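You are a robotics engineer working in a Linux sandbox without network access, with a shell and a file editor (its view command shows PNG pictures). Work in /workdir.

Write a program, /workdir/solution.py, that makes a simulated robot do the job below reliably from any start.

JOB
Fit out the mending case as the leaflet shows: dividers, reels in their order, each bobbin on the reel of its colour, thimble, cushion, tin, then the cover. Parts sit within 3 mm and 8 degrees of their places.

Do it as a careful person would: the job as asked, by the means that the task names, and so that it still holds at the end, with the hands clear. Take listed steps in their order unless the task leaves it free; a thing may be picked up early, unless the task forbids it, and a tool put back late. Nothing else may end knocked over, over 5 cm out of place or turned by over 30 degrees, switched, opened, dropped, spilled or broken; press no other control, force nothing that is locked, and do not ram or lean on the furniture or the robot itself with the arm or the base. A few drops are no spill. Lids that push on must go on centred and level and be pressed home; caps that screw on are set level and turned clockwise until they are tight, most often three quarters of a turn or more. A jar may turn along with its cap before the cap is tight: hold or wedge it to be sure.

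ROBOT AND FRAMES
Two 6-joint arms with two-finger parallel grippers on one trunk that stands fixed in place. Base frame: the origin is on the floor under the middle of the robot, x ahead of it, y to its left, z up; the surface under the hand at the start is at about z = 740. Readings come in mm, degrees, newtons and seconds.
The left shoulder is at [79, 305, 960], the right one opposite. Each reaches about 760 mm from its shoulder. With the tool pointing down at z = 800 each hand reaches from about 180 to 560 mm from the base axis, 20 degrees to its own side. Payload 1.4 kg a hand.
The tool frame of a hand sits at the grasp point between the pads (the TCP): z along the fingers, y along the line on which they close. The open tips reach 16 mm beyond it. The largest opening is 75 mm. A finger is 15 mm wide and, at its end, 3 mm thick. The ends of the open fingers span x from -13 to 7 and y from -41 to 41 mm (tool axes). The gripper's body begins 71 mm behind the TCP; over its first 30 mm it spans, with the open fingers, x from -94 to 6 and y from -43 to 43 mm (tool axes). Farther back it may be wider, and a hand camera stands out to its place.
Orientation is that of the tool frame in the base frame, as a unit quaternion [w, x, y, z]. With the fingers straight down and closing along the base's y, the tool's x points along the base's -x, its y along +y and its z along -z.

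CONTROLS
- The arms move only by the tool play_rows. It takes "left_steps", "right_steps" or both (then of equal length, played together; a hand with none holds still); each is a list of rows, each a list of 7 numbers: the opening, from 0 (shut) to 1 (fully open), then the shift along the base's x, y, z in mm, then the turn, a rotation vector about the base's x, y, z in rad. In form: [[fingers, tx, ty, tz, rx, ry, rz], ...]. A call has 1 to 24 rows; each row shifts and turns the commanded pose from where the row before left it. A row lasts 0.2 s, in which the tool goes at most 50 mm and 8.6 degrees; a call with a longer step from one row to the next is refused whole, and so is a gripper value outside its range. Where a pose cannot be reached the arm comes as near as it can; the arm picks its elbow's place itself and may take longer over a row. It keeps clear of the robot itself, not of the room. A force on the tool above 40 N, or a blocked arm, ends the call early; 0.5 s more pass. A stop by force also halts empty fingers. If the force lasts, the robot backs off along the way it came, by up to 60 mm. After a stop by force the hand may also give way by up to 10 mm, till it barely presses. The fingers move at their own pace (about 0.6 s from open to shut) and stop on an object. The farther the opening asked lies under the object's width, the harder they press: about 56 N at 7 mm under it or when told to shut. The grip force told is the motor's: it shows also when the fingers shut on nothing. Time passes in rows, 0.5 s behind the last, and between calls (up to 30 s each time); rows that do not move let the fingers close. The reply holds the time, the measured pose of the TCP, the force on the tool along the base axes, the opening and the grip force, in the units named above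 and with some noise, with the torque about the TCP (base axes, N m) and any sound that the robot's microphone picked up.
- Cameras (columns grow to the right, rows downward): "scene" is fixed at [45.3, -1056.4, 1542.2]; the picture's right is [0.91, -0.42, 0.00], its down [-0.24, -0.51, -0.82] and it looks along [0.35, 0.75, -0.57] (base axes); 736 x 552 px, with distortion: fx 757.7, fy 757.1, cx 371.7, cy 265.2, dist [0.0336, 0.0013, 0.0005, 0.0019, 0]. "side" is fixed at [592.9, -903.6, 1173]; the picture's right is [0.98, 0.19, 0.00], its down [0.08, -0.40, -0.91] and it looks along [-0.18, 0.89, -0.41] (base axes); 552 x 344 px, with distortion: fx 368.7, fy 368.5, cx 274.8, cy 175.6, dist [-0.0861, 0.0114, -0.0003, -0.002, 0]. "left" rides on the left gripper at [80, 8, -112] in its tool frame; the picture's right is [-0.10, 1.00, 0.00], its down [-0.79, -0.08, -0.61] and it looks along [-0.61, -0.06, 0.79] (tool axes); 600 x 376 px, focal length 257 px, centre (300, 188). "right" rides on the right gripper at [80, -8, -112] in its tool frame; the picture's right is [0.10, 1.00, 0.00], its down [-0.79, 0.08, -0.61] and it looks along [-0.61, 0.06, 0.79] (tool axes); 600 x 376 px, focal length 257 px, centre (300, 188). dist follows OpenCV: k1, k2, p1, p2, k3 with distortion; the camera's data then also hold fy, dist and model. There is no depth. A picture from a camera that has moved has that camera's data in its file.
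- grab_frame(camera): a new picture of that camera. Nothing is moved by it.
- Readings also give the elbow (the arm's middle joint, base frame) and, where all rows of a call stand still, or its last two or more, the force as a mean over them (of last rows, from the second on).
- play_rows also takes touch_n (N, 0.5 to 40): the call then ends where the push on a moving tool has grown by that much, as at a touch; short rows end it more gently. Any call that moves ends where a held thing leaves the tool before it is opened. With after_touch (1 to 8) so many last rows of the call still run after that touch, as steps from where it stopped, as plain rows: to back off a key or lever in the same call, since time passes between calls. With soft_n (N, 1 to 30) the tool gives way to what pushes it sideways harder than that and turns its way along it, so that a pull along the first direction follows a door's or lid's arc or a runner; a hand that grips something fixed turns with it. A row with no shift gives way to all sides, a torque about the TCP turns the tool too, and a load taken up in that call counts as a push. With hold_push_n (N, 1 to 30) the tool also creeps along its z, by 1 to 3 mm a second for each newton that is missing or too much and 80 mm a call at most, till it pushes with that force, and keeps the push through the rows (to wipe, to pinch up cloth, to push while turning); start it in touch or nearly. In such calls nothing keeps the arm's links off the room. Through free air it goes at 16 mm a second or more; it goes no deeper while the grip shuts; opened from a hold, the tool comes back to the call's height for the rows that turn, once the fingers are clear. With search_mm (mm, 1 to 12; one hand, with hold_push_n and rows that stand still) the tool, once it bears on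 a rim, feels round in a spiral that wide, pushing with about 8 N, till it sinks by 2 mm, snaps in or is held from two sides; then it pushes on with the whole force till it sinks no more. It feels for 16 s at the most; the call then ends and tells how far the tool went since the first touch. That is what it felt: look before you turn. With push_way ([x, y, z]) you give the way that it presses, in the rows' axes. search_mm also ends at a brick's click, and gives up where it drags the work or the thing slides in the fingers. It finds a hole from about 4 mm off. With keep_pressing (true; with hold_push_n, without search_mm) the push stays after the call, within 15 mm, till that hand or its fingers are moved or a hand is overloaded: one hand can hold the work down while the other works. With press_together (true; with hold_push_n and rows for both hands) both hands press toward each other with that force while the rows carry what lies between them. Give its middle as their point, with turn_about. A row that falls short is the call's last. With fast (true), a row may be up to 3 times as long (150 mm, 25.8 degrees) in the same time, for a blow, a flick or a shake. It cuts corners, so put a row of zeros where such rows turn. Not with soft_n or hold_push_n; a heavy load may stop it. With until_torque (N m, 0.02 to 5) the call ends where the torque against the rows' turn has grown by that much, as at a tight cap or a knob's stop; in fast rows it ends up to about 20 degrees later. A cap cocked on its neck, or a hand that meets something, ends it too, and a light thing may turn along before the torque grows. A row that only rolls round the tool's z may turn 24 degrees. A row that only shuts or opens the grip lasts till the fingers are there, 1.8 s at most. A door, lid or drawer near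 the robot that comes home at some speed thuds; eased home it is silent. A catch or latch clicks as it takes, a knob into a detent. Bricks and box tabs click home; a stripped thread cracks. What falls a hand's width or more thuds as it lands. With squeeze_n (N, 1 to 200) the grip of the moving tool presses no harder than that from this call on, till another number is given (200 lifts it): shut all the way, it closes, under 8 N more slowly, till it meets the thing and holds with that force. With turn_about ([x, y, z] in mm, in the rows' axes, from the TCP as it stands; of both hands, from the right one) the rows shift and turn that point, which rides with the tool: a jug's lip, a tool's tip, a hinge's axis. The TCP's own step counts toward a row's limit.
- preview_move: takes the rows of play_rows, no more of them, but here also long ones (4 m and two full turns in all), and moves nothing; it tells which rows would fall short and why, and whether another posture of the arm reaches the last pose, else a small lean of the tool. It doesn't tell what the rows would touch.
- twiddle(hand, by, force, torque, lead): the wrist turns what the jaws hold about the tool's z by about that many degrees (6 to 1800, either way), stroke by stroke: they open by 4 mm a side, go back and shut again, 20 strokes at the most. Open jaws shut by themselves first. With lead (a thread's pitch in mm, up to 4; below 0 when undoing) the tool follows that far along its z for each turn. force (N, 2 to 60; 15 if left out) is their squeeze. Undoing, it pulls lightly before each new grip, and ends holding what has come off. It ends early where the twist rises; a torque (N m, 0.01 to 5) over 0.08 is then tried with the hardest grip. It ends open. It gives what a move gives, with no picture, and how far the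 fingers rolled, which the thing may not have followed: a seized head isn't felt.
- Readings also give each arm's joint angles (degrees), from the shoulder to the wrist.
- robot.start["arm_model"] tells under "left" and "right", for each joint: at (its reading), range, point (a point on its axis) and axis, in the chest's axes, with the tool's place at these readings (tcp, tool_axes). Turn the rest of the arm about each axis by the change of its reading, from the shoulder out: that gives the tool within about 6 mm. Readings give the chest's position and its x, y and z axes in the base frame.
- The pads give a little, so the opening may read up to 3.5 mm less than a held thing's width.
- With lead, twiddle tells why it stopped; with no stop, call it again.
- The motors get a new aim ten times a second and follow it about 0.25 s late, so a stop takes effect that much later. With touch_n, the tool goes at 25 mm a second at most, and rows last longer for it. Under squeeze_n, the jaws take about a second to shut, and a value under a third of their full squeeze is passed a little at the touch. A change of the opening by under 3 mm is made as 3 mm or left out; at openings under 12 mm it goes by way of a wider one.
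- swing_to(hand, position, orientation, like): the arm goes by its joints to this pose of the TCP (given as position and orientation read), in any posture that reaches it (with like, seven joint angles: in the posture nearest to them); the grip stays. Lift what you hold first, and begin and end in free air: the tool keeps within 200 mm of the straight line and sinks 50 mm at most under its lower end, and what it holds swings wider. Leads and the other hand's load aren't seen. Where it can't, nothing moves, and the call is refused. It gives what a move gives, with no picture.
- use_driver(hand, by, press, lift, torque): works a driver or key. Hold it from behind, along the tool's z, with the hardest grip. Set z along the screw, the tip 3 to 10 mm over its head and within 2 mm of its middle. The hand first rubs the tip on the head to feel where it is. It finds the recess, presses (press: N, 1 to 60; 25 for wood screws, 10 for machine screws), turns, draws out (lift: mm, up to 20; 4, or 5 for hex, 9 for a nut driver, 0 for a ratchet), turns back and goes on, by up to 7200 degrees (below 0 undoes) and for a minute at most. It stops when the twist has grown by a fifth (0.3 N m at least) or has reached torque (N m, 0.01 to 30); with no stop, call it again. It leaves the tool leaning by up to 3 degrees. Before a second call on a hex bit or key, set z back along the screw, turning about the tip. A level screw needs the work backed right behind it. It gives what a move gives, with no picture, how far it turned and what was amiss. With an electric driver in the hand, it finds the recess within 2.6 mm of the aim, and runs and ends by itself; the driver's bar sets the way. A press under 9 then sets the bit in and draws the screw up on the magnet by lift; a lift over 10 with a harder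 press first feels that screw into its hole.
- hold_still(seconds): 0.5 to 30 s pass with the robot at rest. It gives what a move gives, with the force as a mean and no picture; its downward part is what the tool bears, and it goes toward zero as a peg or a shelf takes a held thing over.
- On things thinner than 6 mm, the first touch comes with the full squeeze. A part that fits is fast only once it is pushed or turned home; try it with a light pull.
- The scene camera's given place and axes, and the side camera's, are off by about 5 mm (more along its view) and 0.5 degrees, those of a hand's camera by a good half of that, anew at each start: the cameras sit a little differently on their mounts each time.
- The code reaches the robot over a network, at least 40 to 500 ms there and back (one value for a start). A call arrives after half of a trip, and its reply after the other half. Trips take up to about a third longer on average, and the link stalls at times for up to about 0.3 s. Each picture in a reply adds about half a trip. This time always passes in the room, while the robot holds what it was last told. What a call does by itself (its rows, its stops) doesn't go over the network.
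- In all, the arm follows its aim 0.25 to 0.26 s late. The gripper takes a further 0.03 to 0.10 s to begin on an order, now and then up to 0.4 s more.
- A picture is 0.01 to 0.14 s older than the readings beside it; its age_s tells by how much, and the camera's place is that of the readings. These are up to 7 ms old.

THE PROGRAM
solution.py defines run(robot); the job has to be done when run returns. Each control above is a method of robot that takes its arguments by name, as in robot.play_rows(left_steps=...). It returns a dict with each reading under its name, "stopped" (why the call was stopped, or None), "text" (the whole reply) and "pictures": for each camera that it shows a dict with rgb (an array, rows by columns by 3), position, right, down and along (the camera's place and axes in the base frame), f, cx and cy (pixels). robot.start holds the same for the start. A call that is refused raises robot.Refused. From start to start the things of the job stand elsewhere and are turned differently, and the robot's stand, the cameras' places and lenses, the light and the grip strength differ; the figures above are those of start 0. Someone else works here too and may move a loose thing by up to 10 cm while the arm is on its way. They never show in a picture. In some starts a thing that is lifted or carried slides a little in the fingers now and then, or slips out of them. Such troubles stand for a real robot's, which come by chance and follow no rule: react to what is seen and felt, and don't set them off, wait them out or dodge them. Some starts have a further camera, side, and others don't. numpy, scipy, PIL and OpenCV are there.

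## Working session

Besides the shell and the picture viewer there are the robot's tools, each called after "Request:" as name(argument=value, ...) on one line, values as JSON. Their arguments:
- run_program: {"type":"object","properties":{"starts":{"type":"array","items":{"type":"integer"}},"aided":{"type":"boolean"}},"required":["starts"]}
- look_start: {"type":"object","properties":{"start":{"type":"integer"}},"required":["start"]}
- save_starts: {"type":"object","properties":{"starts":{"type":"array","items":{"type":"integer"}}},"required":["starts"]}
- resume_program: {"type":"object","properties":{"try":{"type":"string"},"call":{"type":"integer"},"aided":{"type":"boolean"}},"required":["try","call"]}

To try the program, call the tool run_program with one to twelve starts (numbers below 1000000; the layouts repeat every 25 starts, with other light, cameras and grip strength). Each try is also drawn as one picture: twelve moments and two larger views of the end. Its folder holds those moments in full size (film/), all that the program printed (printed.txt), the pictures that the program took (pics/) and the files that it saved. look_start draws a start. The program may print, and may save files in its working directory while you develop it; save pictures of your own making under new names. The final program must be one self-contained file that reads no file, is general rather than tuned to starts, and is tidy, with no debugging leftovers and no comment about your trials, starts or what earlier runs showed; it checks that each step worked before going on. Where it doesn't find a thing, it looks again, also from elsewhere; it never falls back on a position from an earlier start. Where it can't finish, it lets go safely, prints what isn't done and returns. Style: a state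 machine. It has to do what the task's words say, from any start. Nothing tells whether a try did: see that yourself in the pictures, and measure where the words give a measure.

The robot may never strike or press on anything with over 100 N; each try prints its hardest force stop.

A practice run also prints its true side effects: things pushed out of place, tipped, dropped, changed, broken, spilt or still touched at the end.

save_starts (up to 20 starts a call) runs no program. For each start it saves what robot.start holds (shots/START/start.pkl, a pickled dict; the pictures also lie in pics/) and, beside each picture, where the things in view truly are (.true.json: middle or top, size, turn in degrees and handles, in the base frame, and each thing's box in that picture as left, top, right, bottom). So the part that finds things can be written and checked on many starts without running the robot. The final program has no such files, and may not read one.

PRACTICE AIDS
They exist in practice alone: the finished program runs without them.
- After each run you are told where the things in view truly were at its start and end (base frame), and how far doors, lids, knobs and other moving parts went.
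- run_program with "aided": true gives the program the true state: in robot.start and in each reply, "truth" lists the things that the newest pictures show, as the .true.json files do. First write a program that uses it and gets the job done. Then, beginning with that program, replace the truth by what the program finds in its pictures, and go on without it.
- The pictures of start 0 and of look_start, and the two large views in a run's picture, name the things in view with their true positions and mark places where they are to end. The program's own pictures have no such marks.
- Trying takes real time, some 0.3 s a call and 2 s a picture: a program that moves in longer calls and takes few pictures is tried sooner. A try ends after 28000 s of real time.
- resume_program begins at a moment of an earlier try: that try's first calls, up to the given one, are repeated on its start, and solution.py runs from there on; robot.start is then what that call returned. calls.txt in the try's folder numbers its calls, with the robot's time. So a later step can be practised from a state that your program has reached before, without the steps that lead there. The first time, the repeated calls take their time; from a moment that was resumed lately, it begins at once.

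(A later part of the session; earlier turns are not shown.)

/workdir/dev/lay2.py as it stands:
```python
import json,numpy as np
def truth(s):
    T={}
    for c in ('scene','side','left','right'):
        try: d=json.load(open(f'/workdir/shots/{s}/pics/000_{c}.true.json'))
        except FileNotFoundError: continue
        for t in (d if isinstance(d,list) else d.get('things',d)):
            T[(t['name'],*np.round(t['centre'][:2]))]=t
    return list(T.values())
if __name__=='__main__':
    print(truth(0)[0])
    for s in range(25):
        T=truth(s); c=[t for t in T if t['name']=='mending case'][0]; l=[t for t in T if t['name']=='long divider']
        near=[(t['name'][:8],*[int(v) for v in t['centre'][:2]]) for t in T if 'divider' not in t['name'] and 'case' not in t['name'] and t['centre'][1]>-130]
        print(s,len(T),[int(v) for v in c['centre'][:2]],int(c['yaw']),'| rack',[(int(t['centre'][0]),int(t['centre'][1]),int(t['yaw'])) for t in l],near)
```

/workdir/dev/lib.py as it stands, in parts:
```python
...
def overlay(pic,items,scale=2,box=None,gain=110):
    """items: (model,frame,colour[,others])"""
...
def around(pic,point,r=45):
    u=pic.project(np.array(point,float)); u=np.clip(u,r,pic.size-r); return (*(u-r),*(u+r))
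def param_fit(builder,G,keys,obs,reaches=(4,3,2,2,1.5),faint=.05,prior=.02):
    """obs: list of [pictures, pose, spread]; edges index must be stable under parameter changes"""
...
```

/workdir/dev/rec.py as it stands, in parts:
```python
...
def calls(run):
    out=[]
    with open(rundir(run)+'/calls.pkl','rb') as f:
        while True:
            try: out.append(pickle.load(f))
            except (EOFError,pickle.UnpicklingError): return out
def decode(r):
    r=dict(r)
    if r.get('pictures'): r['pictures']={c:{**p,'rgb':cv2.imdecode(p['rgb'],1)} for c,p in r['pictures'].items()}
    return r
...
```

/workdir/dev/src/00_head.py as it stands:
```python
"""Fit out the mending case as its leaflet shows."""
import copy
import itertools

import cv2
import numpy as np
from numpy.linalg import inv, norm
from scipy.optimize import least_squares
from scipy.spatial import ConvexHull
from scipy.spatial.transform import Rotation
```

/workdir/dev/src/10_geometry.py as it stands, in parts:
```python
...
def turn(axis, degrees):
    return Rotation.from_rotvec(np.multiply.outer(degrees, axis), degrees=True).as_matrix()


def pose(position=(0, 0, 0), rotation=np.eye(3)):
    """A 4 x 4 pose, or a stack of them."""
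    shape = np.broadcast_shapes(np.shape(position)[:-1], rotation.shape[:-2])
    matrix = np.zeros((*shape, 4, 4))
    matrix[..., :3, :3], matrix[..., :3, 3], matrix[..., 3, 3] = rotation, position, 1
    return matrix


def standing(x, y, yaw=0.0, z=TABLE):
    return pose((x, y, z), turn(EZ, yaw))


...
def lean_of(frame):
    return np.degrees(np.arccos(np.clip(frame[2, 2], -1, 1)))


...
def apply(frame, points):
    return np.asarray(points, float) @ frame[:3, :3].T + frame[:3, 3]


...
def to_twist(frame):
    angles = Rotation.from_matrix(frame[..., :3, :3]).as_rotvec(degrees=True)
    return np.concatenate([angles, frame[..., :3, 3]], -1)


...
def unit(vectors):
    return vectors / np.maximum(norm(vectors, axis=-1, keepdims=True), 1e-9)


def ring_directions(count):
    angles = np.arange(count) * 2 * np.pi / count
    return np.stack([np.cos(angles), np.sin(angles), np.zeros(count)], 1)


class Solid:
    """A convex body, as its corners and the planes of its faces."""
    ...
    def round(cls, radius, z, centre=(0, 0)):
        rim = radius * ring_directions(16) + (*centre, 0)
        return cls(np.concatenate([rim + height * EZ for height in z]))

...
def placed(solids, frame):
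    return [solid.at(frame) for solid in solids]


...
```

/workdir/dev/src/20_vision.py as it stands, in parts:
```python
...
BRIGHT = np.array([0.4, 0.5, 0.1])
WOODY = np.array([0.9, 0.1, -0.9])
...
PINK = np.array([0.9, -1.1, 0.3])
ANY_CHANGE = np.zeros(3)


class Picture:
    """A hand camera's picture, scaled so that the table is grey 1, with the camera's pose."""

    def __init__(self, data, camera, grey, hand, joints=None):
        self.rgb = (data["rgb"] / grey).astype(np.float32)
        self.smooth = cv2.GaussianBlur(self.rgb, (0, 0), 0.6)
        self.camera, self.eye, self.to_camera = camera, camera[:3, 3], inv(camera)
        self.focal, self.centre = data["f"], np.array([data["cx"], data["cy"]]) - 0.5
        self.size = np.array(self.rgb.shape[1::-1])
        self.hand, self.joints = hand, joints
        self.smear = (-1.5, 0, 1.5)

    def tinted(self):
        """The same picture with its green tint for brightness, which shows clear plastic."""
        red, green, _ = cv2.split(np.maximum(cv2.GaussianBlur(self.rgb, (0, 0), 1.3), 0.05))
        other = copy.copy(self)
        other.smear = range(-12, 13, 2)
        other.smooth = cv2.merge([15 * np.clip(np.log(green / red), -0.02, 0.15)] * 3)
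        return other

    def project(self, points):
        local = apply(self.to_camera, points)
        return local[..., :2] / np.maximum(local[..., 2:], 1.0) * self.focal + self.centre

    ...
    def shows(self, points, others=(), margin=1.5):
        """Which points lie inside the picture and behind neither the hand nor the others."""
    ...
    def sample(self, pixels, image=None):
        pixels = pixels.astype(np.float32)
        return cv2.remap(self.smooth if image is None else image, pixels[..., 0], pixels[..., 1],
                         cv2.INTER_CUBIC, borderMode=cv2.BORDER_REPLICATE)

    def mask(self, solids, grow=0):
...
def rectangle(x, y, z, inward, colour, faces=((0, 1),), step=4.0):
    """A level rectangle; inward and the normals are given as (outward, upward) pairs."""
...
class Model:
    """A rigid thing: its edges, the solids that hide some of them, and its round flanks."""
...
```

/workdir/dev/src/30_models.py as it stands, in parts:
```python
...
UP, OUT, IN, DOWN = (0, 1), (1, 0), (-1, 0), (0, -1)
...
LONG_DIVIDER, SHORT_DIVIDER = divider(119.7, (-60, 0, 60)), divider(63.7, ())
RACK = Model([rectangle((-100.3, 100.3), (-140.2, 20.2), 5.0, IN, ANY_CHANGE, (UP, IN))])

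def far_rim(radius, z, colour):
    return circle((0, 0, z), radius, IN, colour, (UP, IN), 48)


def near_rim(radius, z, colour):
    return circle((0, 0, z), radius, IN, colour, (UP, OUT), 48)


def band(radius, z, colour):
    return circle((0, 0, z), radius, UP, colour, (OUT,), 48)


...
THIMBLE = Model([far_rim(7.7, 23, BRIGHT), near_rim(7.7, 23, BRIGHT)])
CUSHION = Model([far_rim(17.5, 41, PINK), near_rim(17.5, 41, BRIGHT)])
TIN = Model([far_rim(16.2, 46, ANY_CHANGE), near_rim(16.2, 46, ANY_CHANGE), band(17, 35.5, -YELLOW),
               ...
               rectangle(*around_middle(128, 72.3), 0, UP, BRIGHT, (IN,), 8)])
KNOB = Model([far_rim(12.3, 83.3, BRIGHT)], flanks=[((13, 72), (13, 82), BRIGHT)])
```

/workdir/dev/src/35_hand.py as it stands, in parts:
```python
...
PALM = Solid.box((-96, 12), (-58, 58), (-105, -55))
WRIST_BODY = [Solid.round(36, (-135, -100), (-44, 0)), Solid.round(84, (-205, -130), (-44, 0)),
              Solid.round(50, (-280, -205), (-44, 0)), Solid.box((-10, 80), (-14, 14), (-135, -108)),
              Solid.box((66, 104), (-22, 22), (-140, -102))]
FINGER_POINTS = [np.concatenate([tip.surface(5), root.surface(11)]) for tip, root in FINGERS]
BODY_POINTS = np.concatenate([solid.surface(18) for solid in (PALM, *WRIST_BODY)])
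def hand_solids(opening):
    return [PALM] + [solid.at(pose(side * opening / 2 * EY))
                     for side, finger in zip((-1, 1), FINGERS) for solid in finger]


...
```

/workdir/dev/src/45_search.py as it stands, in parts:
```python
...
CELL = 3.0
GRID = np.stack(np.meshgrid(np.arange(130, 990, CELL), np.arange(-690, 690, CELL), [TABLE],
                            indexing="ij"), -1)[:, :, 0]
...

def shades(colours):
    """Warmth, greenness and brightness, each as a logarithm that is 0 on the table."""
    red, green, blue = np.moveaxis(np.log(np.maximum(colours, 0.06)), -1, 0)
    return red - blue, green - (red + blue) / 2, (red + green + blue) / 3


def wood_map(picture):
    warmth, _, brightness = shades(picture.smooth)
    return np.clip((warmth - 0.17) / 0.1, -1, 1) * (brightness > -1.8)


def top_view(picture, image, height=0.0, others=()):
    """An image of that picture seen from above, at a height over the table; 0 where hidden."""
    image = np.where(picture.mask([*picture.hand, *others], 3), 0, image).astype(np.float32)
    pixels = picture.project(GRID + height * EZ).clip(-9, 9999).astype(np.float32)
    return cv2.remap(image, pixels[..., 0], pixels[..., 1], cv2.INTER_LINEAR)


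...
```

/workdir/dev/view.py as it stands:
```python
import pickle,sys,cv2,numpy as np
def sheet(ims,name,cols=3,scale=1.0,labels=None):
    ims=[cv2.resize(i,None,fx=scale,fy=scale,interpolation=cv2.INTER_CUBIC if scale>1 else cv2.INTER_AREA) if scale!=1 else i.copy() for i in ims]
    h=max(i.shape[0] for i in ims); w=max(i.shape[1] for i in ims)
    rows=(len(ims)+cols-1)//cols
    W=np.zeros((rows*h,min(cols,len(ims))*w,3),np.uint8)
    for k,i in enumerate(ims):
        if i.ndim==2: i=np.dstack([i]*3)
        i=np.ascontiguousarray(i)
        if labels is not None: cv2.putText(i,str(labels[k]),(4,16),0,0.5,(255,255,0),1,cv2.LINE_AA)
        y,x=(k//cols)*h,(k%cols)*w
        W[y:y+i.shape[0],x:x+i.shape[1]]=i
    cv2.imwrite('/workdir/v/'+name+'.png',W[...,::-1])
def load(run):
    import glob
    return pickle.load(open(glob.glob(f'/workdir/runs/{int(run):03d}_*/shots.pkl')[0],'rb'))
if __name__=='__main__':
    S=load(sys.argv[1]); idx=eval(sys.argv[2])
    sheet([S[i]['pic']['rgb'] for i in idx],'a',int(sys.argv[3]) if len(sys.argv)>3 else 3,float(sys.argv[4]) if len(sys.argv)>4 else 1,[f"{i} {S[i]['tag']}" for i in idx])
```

View /workdir/v/a.png

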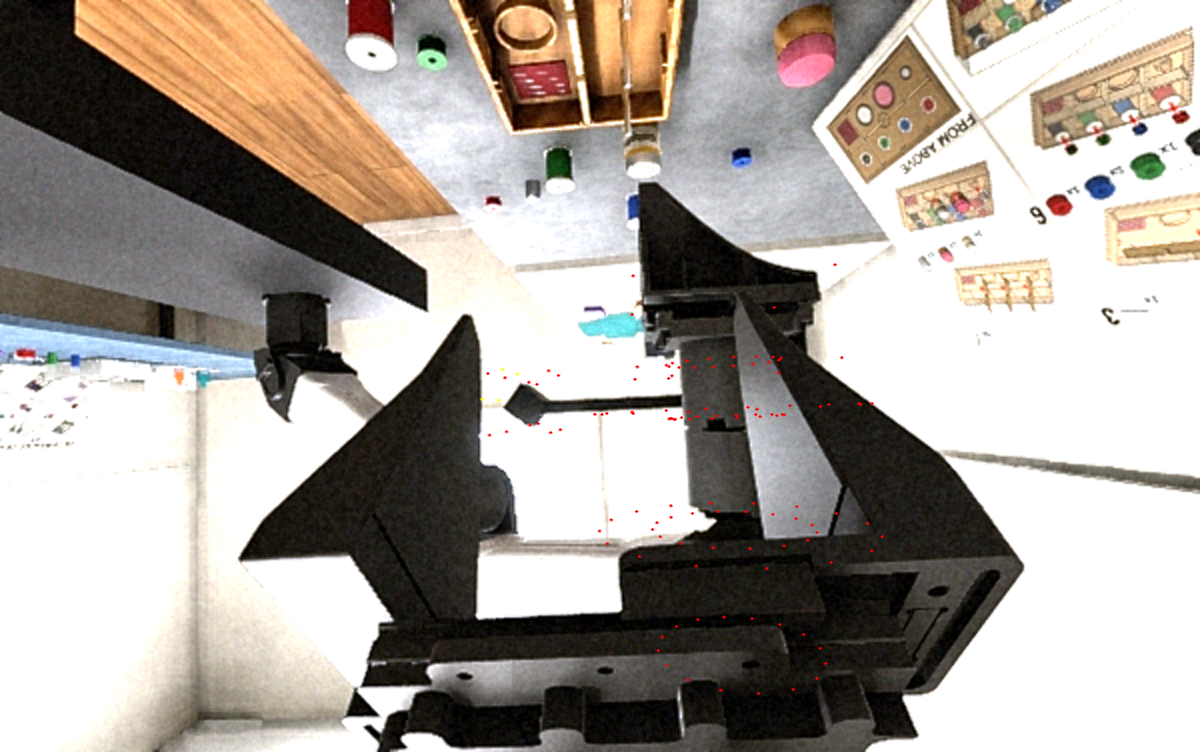

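```bash
cd /workdir/dev
python3 - <<'E'
s=open('src/35_hand.py').read()
i=s.index('WRIST_BODY = ');j=s.index('FINGER_POINTS =')
s=s[:i]+'''WRIST_BODY = [Solid.round(36, (-135, -100), (-44, 0)), Solid.round(84, (-205, -130), (-44, 0)),
              Solid.round(50, (-280, -205), (-44, 0)), Solid.box((-10, 80), (-14, 14), (-130, -114)),
              Solid.box((-11, 11), (-22, 22), (-21, 2)).at(pose((80, 0, -112), turn(EY, -37.7)))]
'''+s[j:]
open('src/35_hand.py','w').write(s)
E
cat > ds.py <<'E'
"""survey dataset from run 9"""
from lib import *
from rec import *
from lay2 import truth
import exp1
STARTS=(0,1,6,8,11,13,17)
class FakeLink: pass
def dataset(st):
    d=pickle.load(open(f'/workdir/runs/009_start{st}/survey.ck','rb')); C={c[0]:c for c in calls(f'009_start{st}')}; P=[]
    for n,side,tag in d['pics']:
        a=d['L' if side=='left' else 'R']; a.link.readings=C[n-1][3]; v=decode(C[n][3])['pictures'][side]; T=a.tool
        p=Picture(v,T@a.mount,a.grey,placed(hand_solids(a.width),T)); p.side=side; p.tag=tag; P.append(p)
    T=truth(st); c=[t for t in T if t['name']=='mending case'][0]; M=d['case']@inv(standing(*c['centre'][:2],c['yaw']))
    return P,d['case'],[(t['name'],M@standing(*t['centre'][:2],t['yaw'],t['foot_top_z'][0])) for t in T],d
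E
cat > t22.py <<'E'
from ds import *
print(WRIST_BODY[-1].corners[::4],WRIST_BODY[-1].corners[1::4])
import collections
S=collections.defaultdict(list); ims=[]
for st in STARTS:
    P,case,T,d=dataset(st); k=0
    for name,F in T:
        if 'divider' in name or 'case' in name: continue
        kind=name.split()[-1]; M,r,h,zs={'reel':(REEL,14,38,(10,20,28)),'bobbin':(BOBBIN,10,12,(3,8)),'thimble':(THIMBLE,8,23,(5,12,18)),'cushion':(CUSHION,20,41,(5,12,28,35)),'tin':(TIN,17,46,(5,20,33,41))}[kind]
        for p in P:
            if norm(p.eye-F[:3,3])>380 or not p.shows(apply(F,[(0,0,0),(0,0,h)]),margin=15).all(): continue
            f=Fit([p],M,F,[.01,.01,.01,4,4,.01],(6,3,2))
            if kind=='thimble' and k<4: k+=1; ims.append(overlay(p,[],3,around(p,apply(F,(0,0,10)),26)))
            if f.support<.7: continue
            G=f.pose; e=unit(apply(inv(G),p.eye)*(1,1,0)); 
            S[name+' top'].append(p.sample(p.project(apply(G,ring_directions(6)*r*.6+h*EZ))[None])[0])
            if lean_of(pose(rotation=np.array([[1,0,0],[0,1,0],unit(p.eye-G[:3,3])])))>20:
                for z in zs: S[name+(f' {z}' if kind in('cushion','tin') else ' side')].append(p.sample(p.project(apply(G,np.array([turn(EZ,a)@e*r+z*EZ for a in(-35,0,35)])))[None])[0])
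for k in sorted(S):
    c=np.concatenate(S[k]); w,g,b=shades(c); print(f'{k:26s}{len(c):5d}',*(np.percentile(v,[5,50,95]) for v in(w,g,b)))
sheet(ims,'a',10)
E
python3 t22.py
```

```text
[[  84.14  -22.   -135.34]
 [ 101.55  -22.   -121.89]] [[  70.07  -22.   -117.14]
 [  87.48  -22.   -103.69]]
black bobbin side           126 [-0.19  0.03  0.26] [-0.06  0.    0.08] [-2.81 -2.22 -1.7 ]
black bobbin top            126 [0.   0.08 0.16] [-0.02  0.01  0.04] [-1.68 -1.31 -1.07]
black cotton reel side      207 [-0.1   0.08  0.46] [-0.1   0.    0.11] [-2.81 -2.28 -1.65]
black cotton reel top       150 [-0.06 -0.02  0.04] [-0.02 -0.    0.01] [0.4  0.66 0.85]
blue bobbin side            120 [-2.05 -1.6  -1.29] [-0.15 -0.05  0.06] [-1.9  -1.18 -0.74]
blue bobbin top             120 [-1.54 -1.25 -0.87] [-0.07 -0.04  0.02] [-0.41 -0.19 -0.03]
blue cotton reel side       207 [-1.98 -1.5  -1.19] [-0.21 -0.05  0.04] [-1.99 -1.05 -0.59]
blue cotton reel top        138 [-0.05 -0.02 -0.  ] [-0.02 -0.    0.01] [0.56 0.67 0.84]
button tin 20                57 [0.06 0.13 0.36] [0.01 0.02 0.06] [-0.73  0.12  0.54]
button tin 33                57 [0.64 1.39 2.1 ] [0.18 0.47 0.79] [-0.89 -0.24  0.24]
button tin 41                57 [-0.02  0.05  0.47] [-0.01  0.    0.04] [-0.48 -0.22  0.01]
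button tin 5                 57 [0.44 1.55 2.35] [0.09 0.51 0.89] [-1.94 -1.17 -0.15]
button tin top              114 [-0.12  0.06  0.1 ] [-0.02  0.01  0.02] [0.16 0.37 0.84]
green bobbin side           180 [-0.26 -0.1   0.06] [0.62 0.9  1.36] [-2.41 -1.3  -0.86]
green bobbin top            180 [-0.14 -0.09 -0.03] [0.61 0.73 0.83] [-0.44 -0.31 -0.07]
green cotton reel side      117 [-0.23 -0.13 -0.04] [0.65 0.78 1.03] [-1.48 -0.86 -0.58]
green cotton reel top        78 [-0.07 -0.02  0.05] [-0.02 -0.    0.01] [0.52 0.71 0.86]
pin cushion 12               15 [0.84 0.98 1.43] [0.06 0.12 0.24] [-1.41 -0.43 -0.13]
pin cushion 28               15 [0.69 0.95 1.33] [-0.29  0.03  0.14] [-1.05 -0.43  0.  ]
pin cushion 35               15 [0.35 0.47 0.59] [-0.51 -0.42 -0.35] [-0.62  0.04  0.32]
pin cushion 5                15 [0.06 0.14 0.92] [-0.01 -0.01  0.12] [-0.7  -0.31 -0.11]
pin cushion top              30 [0.22 0.3  0.43] [-0.4  -0.35 -0.28] [0.11 0.42 0.58]
red bobbin side             120 [1.25 1.87 2.54] [-1.21 -0.81 -0.57] [-2.23 -1.55 -0.87]
red bobbin top              126 [1.29 1.7  1.97] [-0.74 -0.66 -0.52] [-0.92 -0.65 -0.26]
red cotton reel side        207 [1.5  1.87 2.39] [-1.09 -0.77 -0.62] [-2.08 -1.35 -0.87]
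red cotton reel top         150 [-0.06 -0.01  0.04] [-0.03 -0.    0.01] [0.51 0.68 0.82]
thimble side                171 [-0.03  0.01  0.14] [-0.01  0.    0.03] [-1.03 -0.59 -0.22]
thimble top                 126 [-0.09  0.03  0.1 ] [-0.02  0.    0.02] [0.03 0.34 0.83]
```

View /workdir/v/a.png

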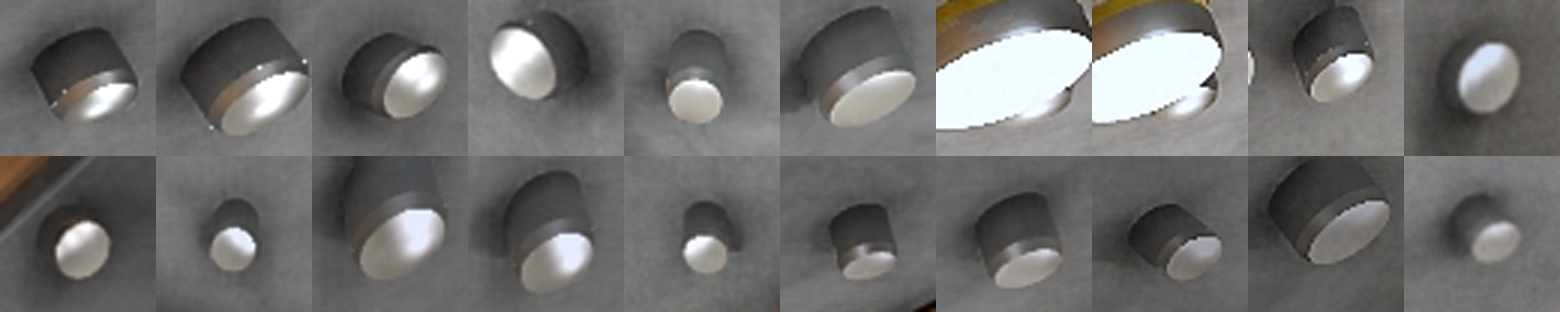

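```bash
cd /workdir/dev; cat > t23.py <<'E'
from ds import *
ims=[]
for st in STARTS:
    P,case,T,d=dataset(st); F=[F for n,F in T if n=='pin cushion'][0]
    Q=sorted([p for p in P if p.shows(apply(F,[(0,0,0),(0,0,41)]),margin=20).all()],key=lambda p:norm(p.eye-F[:3,3]))
    for p in (Q[0],max(Q[:6],key=lambda p:norm((p.eye-F[:3,3])[:2]))):
        f=Fit([p],CUSHION,F,[.01,.01,.01,4,4,.01],(6,3,2)); ims.append(overlay(p,[(CUSHION,f.pose,(0,255,0))],3,around(p,apply(F,(0,0,20)),42)))
d=pickle.load(open('../runs/016_start24/on.ck','rb')); ims.append(overlay(d['pics'][-1][0],[],3,(405,25,489,109)))
v=cv2.imread('../runs/012_start24/pics/141_right.png')[...,::-1]; ims.append(cv2.resize(v[115:199,100:184],None,fx=3,fy=3,interpolation=cv2.INTER_CUBIC))
sheet(ims,'a',6)
E
python3 t23.py
```

```text
(no output)
```

View /workdir/v/a.png

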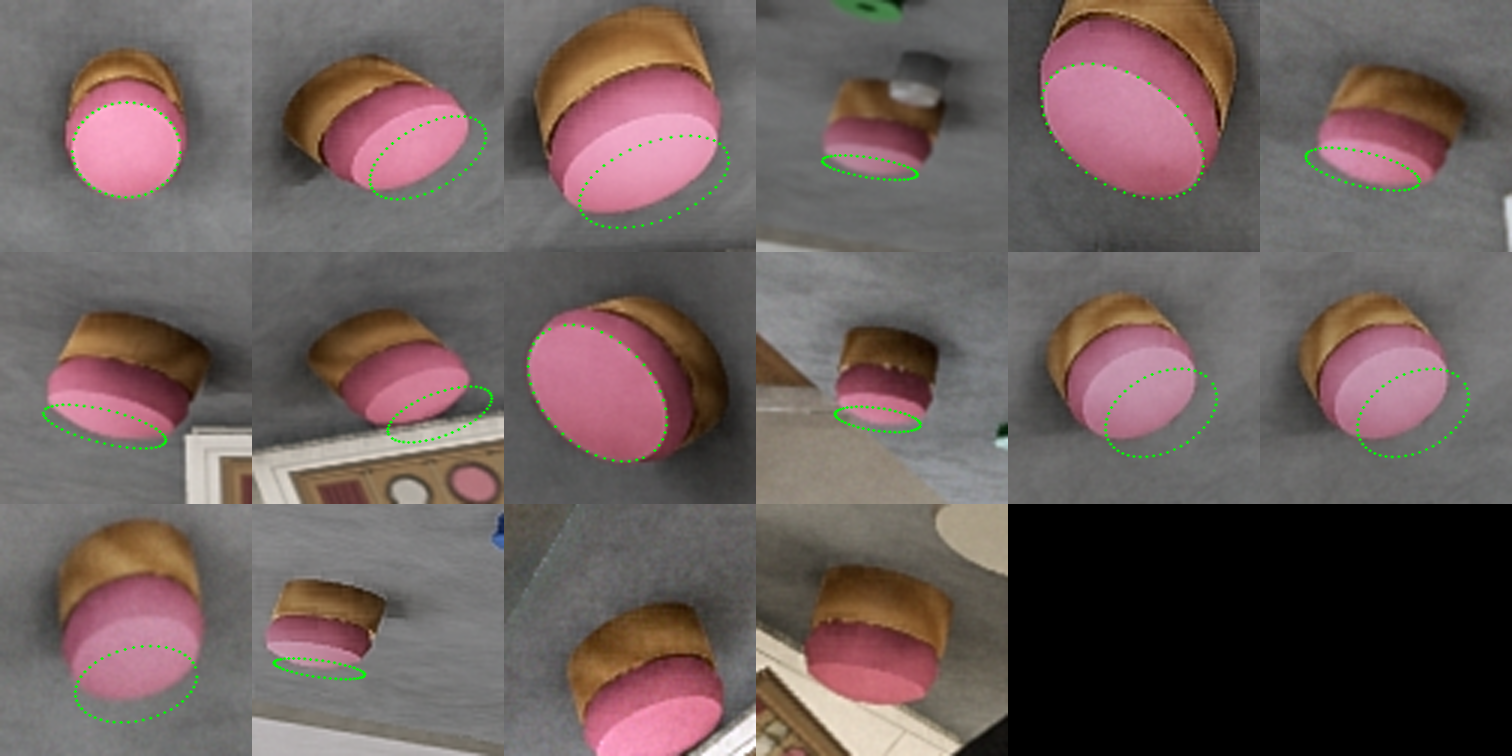

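```bash
cd /workdir/dev; cat > t24.py <<'E'
from ds import *
def build(G):
    return Model([far_rim(G['rt'],G['zt'],PINK),near_rim(G['rt'],G['zt'],BRIGHT),band(G['rb'],G['zb'],PINK),band(G['rf'],G['zf'],WOODY)],flanks=[((G['rb'],5),(G['rb'],16),WOODY)])
G=dict(rt=17,zt=35,rb=20.5,zb=20,rf=20.5,zf=1.5); obs=[]
for st in STARTS:
    P,case,T,d=dataset(st); F=[F for n,F in T if n=='pin cushion'][0]
    Q=sorted([p for p in P if p.shows(apply(F,[(0,0,0),(0,0,41)]),margin=20).all()],key=lambda p:norm(p.eye-F[:3,3]))[:4]
    for p in Q:
        f=Fit([p],build(G),F,[.01,.01,.01,6,6,.01],(12,8,4,3)); obs.append([[p],f.pose,np.array([.05,.05,.01,5,5,.1])]); print(st,round(f.support,2),to_twist(inv(F)@f.pose)[3:5],end=';')
print([t for t in truth(0) if t['name'] in('pin cushion','button tin','thimble')])
G=param_fit(build,G,list(G),obs,(6,4,3,2,2,1.5))
sheet([overlay(o[0][0],[(build(G),o[1],(0,255,0))],3,around(o[0][0],apply(o[1],(0,0,20)),42)) for o in obs[:12]],'a',6)
E
python3 t24.py
```

```text
0 0.41 [-1.6   0.28];0 0.48 [-0.42 -1.58];0 0.41 [0.55 3.12];0 0.53 [0.01 0.51];1 0.41 [-0.62  1.02];1 0.38 [ 0.33 -0.31];6 0.36 [0.42 0.39];6 0.48 [-1.35 -1.71];6 0.49 [1.36 2.  ];6 0.69 [-3.1  -3.97];8 0.53 [-0.53 -0.5 ];8 0.55 [2.06 1.92];8 0.62 [1.07 1.14];8 0.62 [ 5.17 -6.58];11 0.34 [2.67 2.37];11 0.41 [0.58 1.12];11 0.47 [ 2.22 -0.02];11 0.43 [-0.54  1.68];13 0.36 [-6.63 -0.11];17 0.34 [ 3.57 -1.31];17 0.34 [ 1.83 -0.54];17 0.61 [ 0.29 -2.2 ];17 0.45 [ 4.14 -3.12];[{'name': 'thimble', 'centre': [354.0, 16.0, 751.0], 'size': [18.0, 18.0, 23.0], 'yaw': -10.0, 'tilt': 0, 'foot_top_z': [740.0, 763.0], 'box': [450, 99, 469, 115]}, {'name': 'pin cushion', 'centre': [514.0, -289.0, 760.0], 'size': [41.0, 41.0, 41.0], 'yaw': 148.0, 'tilt': 0, 'foot_top_z': [740.0, 781.0], 'box': [246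, 175, 271, 205]}, {'name': 'button tin', 'centre': [658.0, -272.0, 763.0], 'size': [34.0, 34.0, 46.0], 'yaw': -113.0, 'tilt': 0, 'foot_top_z': [740.0, 786.0], 'box': [261, 232, 278, 259]}]
median 0.17 {'rt': 18.08, 'zt': 33.93, 'rb': 20.47, 'zb': 22.08, 'rf': 20.38, 'zf': -0.63}
```

View /workdir/v/a.png

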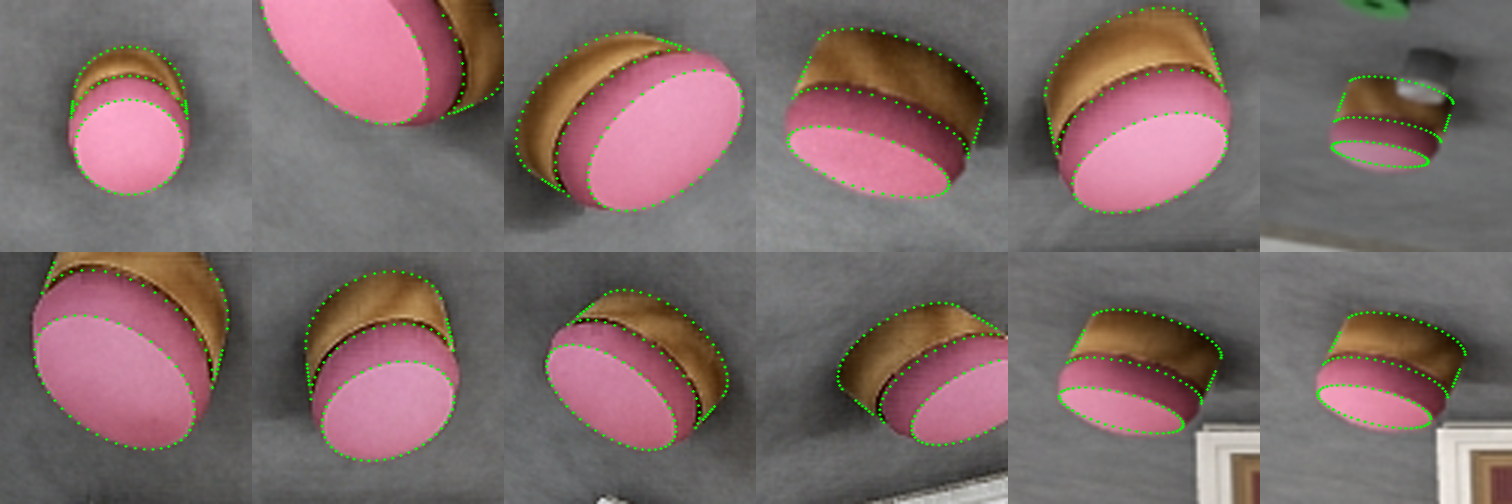

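```bash
cd /workdir/dev; python3 - <<'E'
s=open('src/30_models.py').read()
s=s.replace("CUSHION = Model([far_rim(17.5, 41, PINK), near_rim(17.5, 41, BRIGHT)])",
"""CUSHION = Model([far_rim(18.1, 34.2, PINK), near_rim(18.1, 34.2, BRIGHT), band(20.5, 22.3, PINK),
                 band(20.4, -0.3, WOODY)], flanks=[((20.5, 5), (20.5, 16), WOODY)])""")
s=s.replace("""RACK = Model([rectangle((-100.3, 100.3), (-140.2, 20.2), 5.0, IN, ANY_CHANGE, (UP, IN))])""",
"""RACK = Model([rectangle((-100.3, 100.3), (-140.2, 20.2), 5.0, IN, ANY_CHANGE, (UP, IN))])""")
s=s.replace("""KNOB = Model([far_rim(12.3, 83.3, BRIGHT)], flanks=[((13, 72), (13, 82), BRIGHT)])""",
"""KNOB = Model([far_rim(12.3, 83.3, BRIGHT)], flanks=[((13, 72), (13, 82), BRIGHT)])""")
open('src/30_models.py','w').write(s)
s=open('src/00_head.py').read().replace("import copy\n","import copy\nimport functools\n"); open('src/00_head.py','w').write(s)
s=open('src/20_vision.py').read()
s=s.replace('''ANY_CHANGE = np.zeros(3)

''','''ANY_CHANGE = np.zeros(3)

# Colours, as ranges of warmth, greenness and brightness.
COLOURS = {
    "red": ((0.9, 9), (-9, -0.38), (-9, 9)),
    "blue": ((-9, -0.6), (-9, 9), (-9, 9)),
    "green": ((-0.5, 0.45), (0.38, 9), (-9, 9)),
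    "black": ((-0.4, 0.55), (-0.2, 0.2), (-9, -0.9)),
    "pink": ((0.1, 0.75), (-0.7, -0.2), (-9, 9)),
    "yellow": ((0.8, 9), (0.28, 9), (-9, 9)),
    "wood": ((0.3, 1.7), (-0.15, 0.3), (-2, 9)),
    "white": ((-0.2, 0.25), (-0.1, 0.1), (0.3, 9)),
    "shiny": ((-0.2, 0.3), (-0.1, 0.1), (0.1, 9)),
    "steel": ((-0.15, 0.3), (-0.1, 0.1), (-1.3, -0.2)),
}


def shades(colours):
    """Warmth, greenness and brightness, each as a logarithm that is 0 on the table."""
    red, green, blue = np.moveaxis(np.log(np.maximum(colours, 0.06)), -1, 0)
    return red - blue, green - (red + blue) / 2, (red + green + blue) / 3

''')
s=s.replace('''    def tinted(self):
        """The same picture with its green tint for brightness, which shows clear plastic."""
        red, green, _ = cv2.split(np.maximum(cv2.GaussianBlur(self.rgb, (0, 0), 1.3), 0.05))
        other = copy.copy(self)
        other.smear = range(-12, 13, 2)
        other.smooth = cv2.merge([15 * np.clip(np.log(green / red), -0.02, 0.15)] * 3)
        return other
''','''    @functools.cached_property
    def colours(self):
        values = np.dstack(shades(self.smooth))
        return {name: cv2.inRange(values, *np.array(ranges, float).T) > 0
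                for name, ranges in COLOURS.items()}

    def tinted(self, blur, deepest, smear):
        """The same picture with its green tint for brightness, which shows clear plastic."""
        red, green, _ = cv2.split(np.maximum(cv2.GaussianBlur(self.rgb, (0, 0), blur), 0.05))
        other = copy.copy(self)
        other.smooth = cv2.merge([2 * np.clip(np.log(green / red) / deepest, -0.15, 1)] * 3)
        other.smear = np.linspace(-smear, smear, 2 * int(smear / 1.5) + 1)
        return other
''')
open('src/20_vision.py','w').write(s)
s=open('src/45_search.py').read()
i=s.index('def shades');j=s.index('def wood_map'); s=s[:i]+s[j:]
i=s.index('def top_view');
s=s[:i]+'''def top_view(pictures, image_of, height=0.0, others=()):
    """The mean of the pictures' images seen from above, at a height over the table."""
    total = np.zeros((*GRID.shape[:2], 2), np.float32)
    for picture in pictures:
        shown = ~picture.mask([*picture.hand, *others], 3)
        image = np.dstack([image_of(picture) * shown, shown]).astype(np.float32)
        pixels = picture.project(GRID + height * EZ).clip(-9, 9999).astype(np.float32)
        nearness = (300 / norm(GRID - picture.eye, axis=2, keepdims=True)) ** 2
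        total += cv2.remap(image, pixels[..., 0], pixels[..., 1], cv2.INTER_LINEAR) * nearness
    return total[..., 0] / (total[..., 1] + 0.02)


def peaks(score, count, apart):
    """The grid cells with the highest scores that lie that far apart."""
    score, cells = score.copy(), []
    for _ in range(count):
        cell = np.unravel_index(np.argmax(score), score.shape)
        if score[cell] > 0:
            cells.append(cell)
            score[norm(GRID - GRID[cell], axis=2) < apart] = 0
    return cells


def find_rectangles(view, half_x, half_y, count=3, yaws=range(-90, 90, 6), open_behind=False):
    """The poses at which a top view is high within a rectangle and low around it."""
    steps = int((np.hypot(half_x, half_y) + 30) / CELL)
    offsets = CELL * np.stack(np.mgrid[-steps:steps + 1, -steps:steps + 1], -1)
    scores = []
    for yaw in yaws:
        local = offsets @ turn(EZ, yaw)[:2, :2]
        outside = (np.abs(local) - (half_x, half_y)).max(2)
        inner, border = outside < 0, (outside > 6) & (outside < 28)
        if open_behind:
            border &= local[..., 0] < half_x
        kernel = inner / inner.sum() - 0.8 * border / border.sum()
        scores.append(cv2.filter2D(view, -1, kernel, borderType=cv2.BORDER_CONSTANT))
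    scores = np.array(scores)
    return [standing(*GRID[cell][:2], yaws[np.argmax(scores[:, cell[0], cell[1]])])
            for cell in peaks(scores.max(0), count, 45)]


def either_way(frames):
    return [frame @ standing(0, 0, yaw, 0) for frame in frames for yaw in (0, 180)]
'''
open('src/45_search.py','w').write(s)
E
cat > t25.py <<'E'
from ds import *
import time
ims=[]
for st in (0,8,13,17):
    P,case,T,d=dataset(st); t=time.time()
    w=top_view(P,wood_map,8); b=top_view(P,lambda p:p.colours['white']*2.-1); ti=top_view(P,lambda p:np.minimum(p.tinted(1.3,.1,0).smooth[...,0],1.2)*(np.abs(shades(p.smooth)[0])<.2)-.4,40)
    print(time.time()-t)
    ims+=[np.clip(v[::-1,::-1]*127+127,0,255).astype(np.uint8) for v in(w,b,ti)]
sheet(ims,'a',3)
E
python3 t25.py
```

```text
2.012714147567749
1.7845773696899414
1.7252321243286133
1.6454858779907227
```

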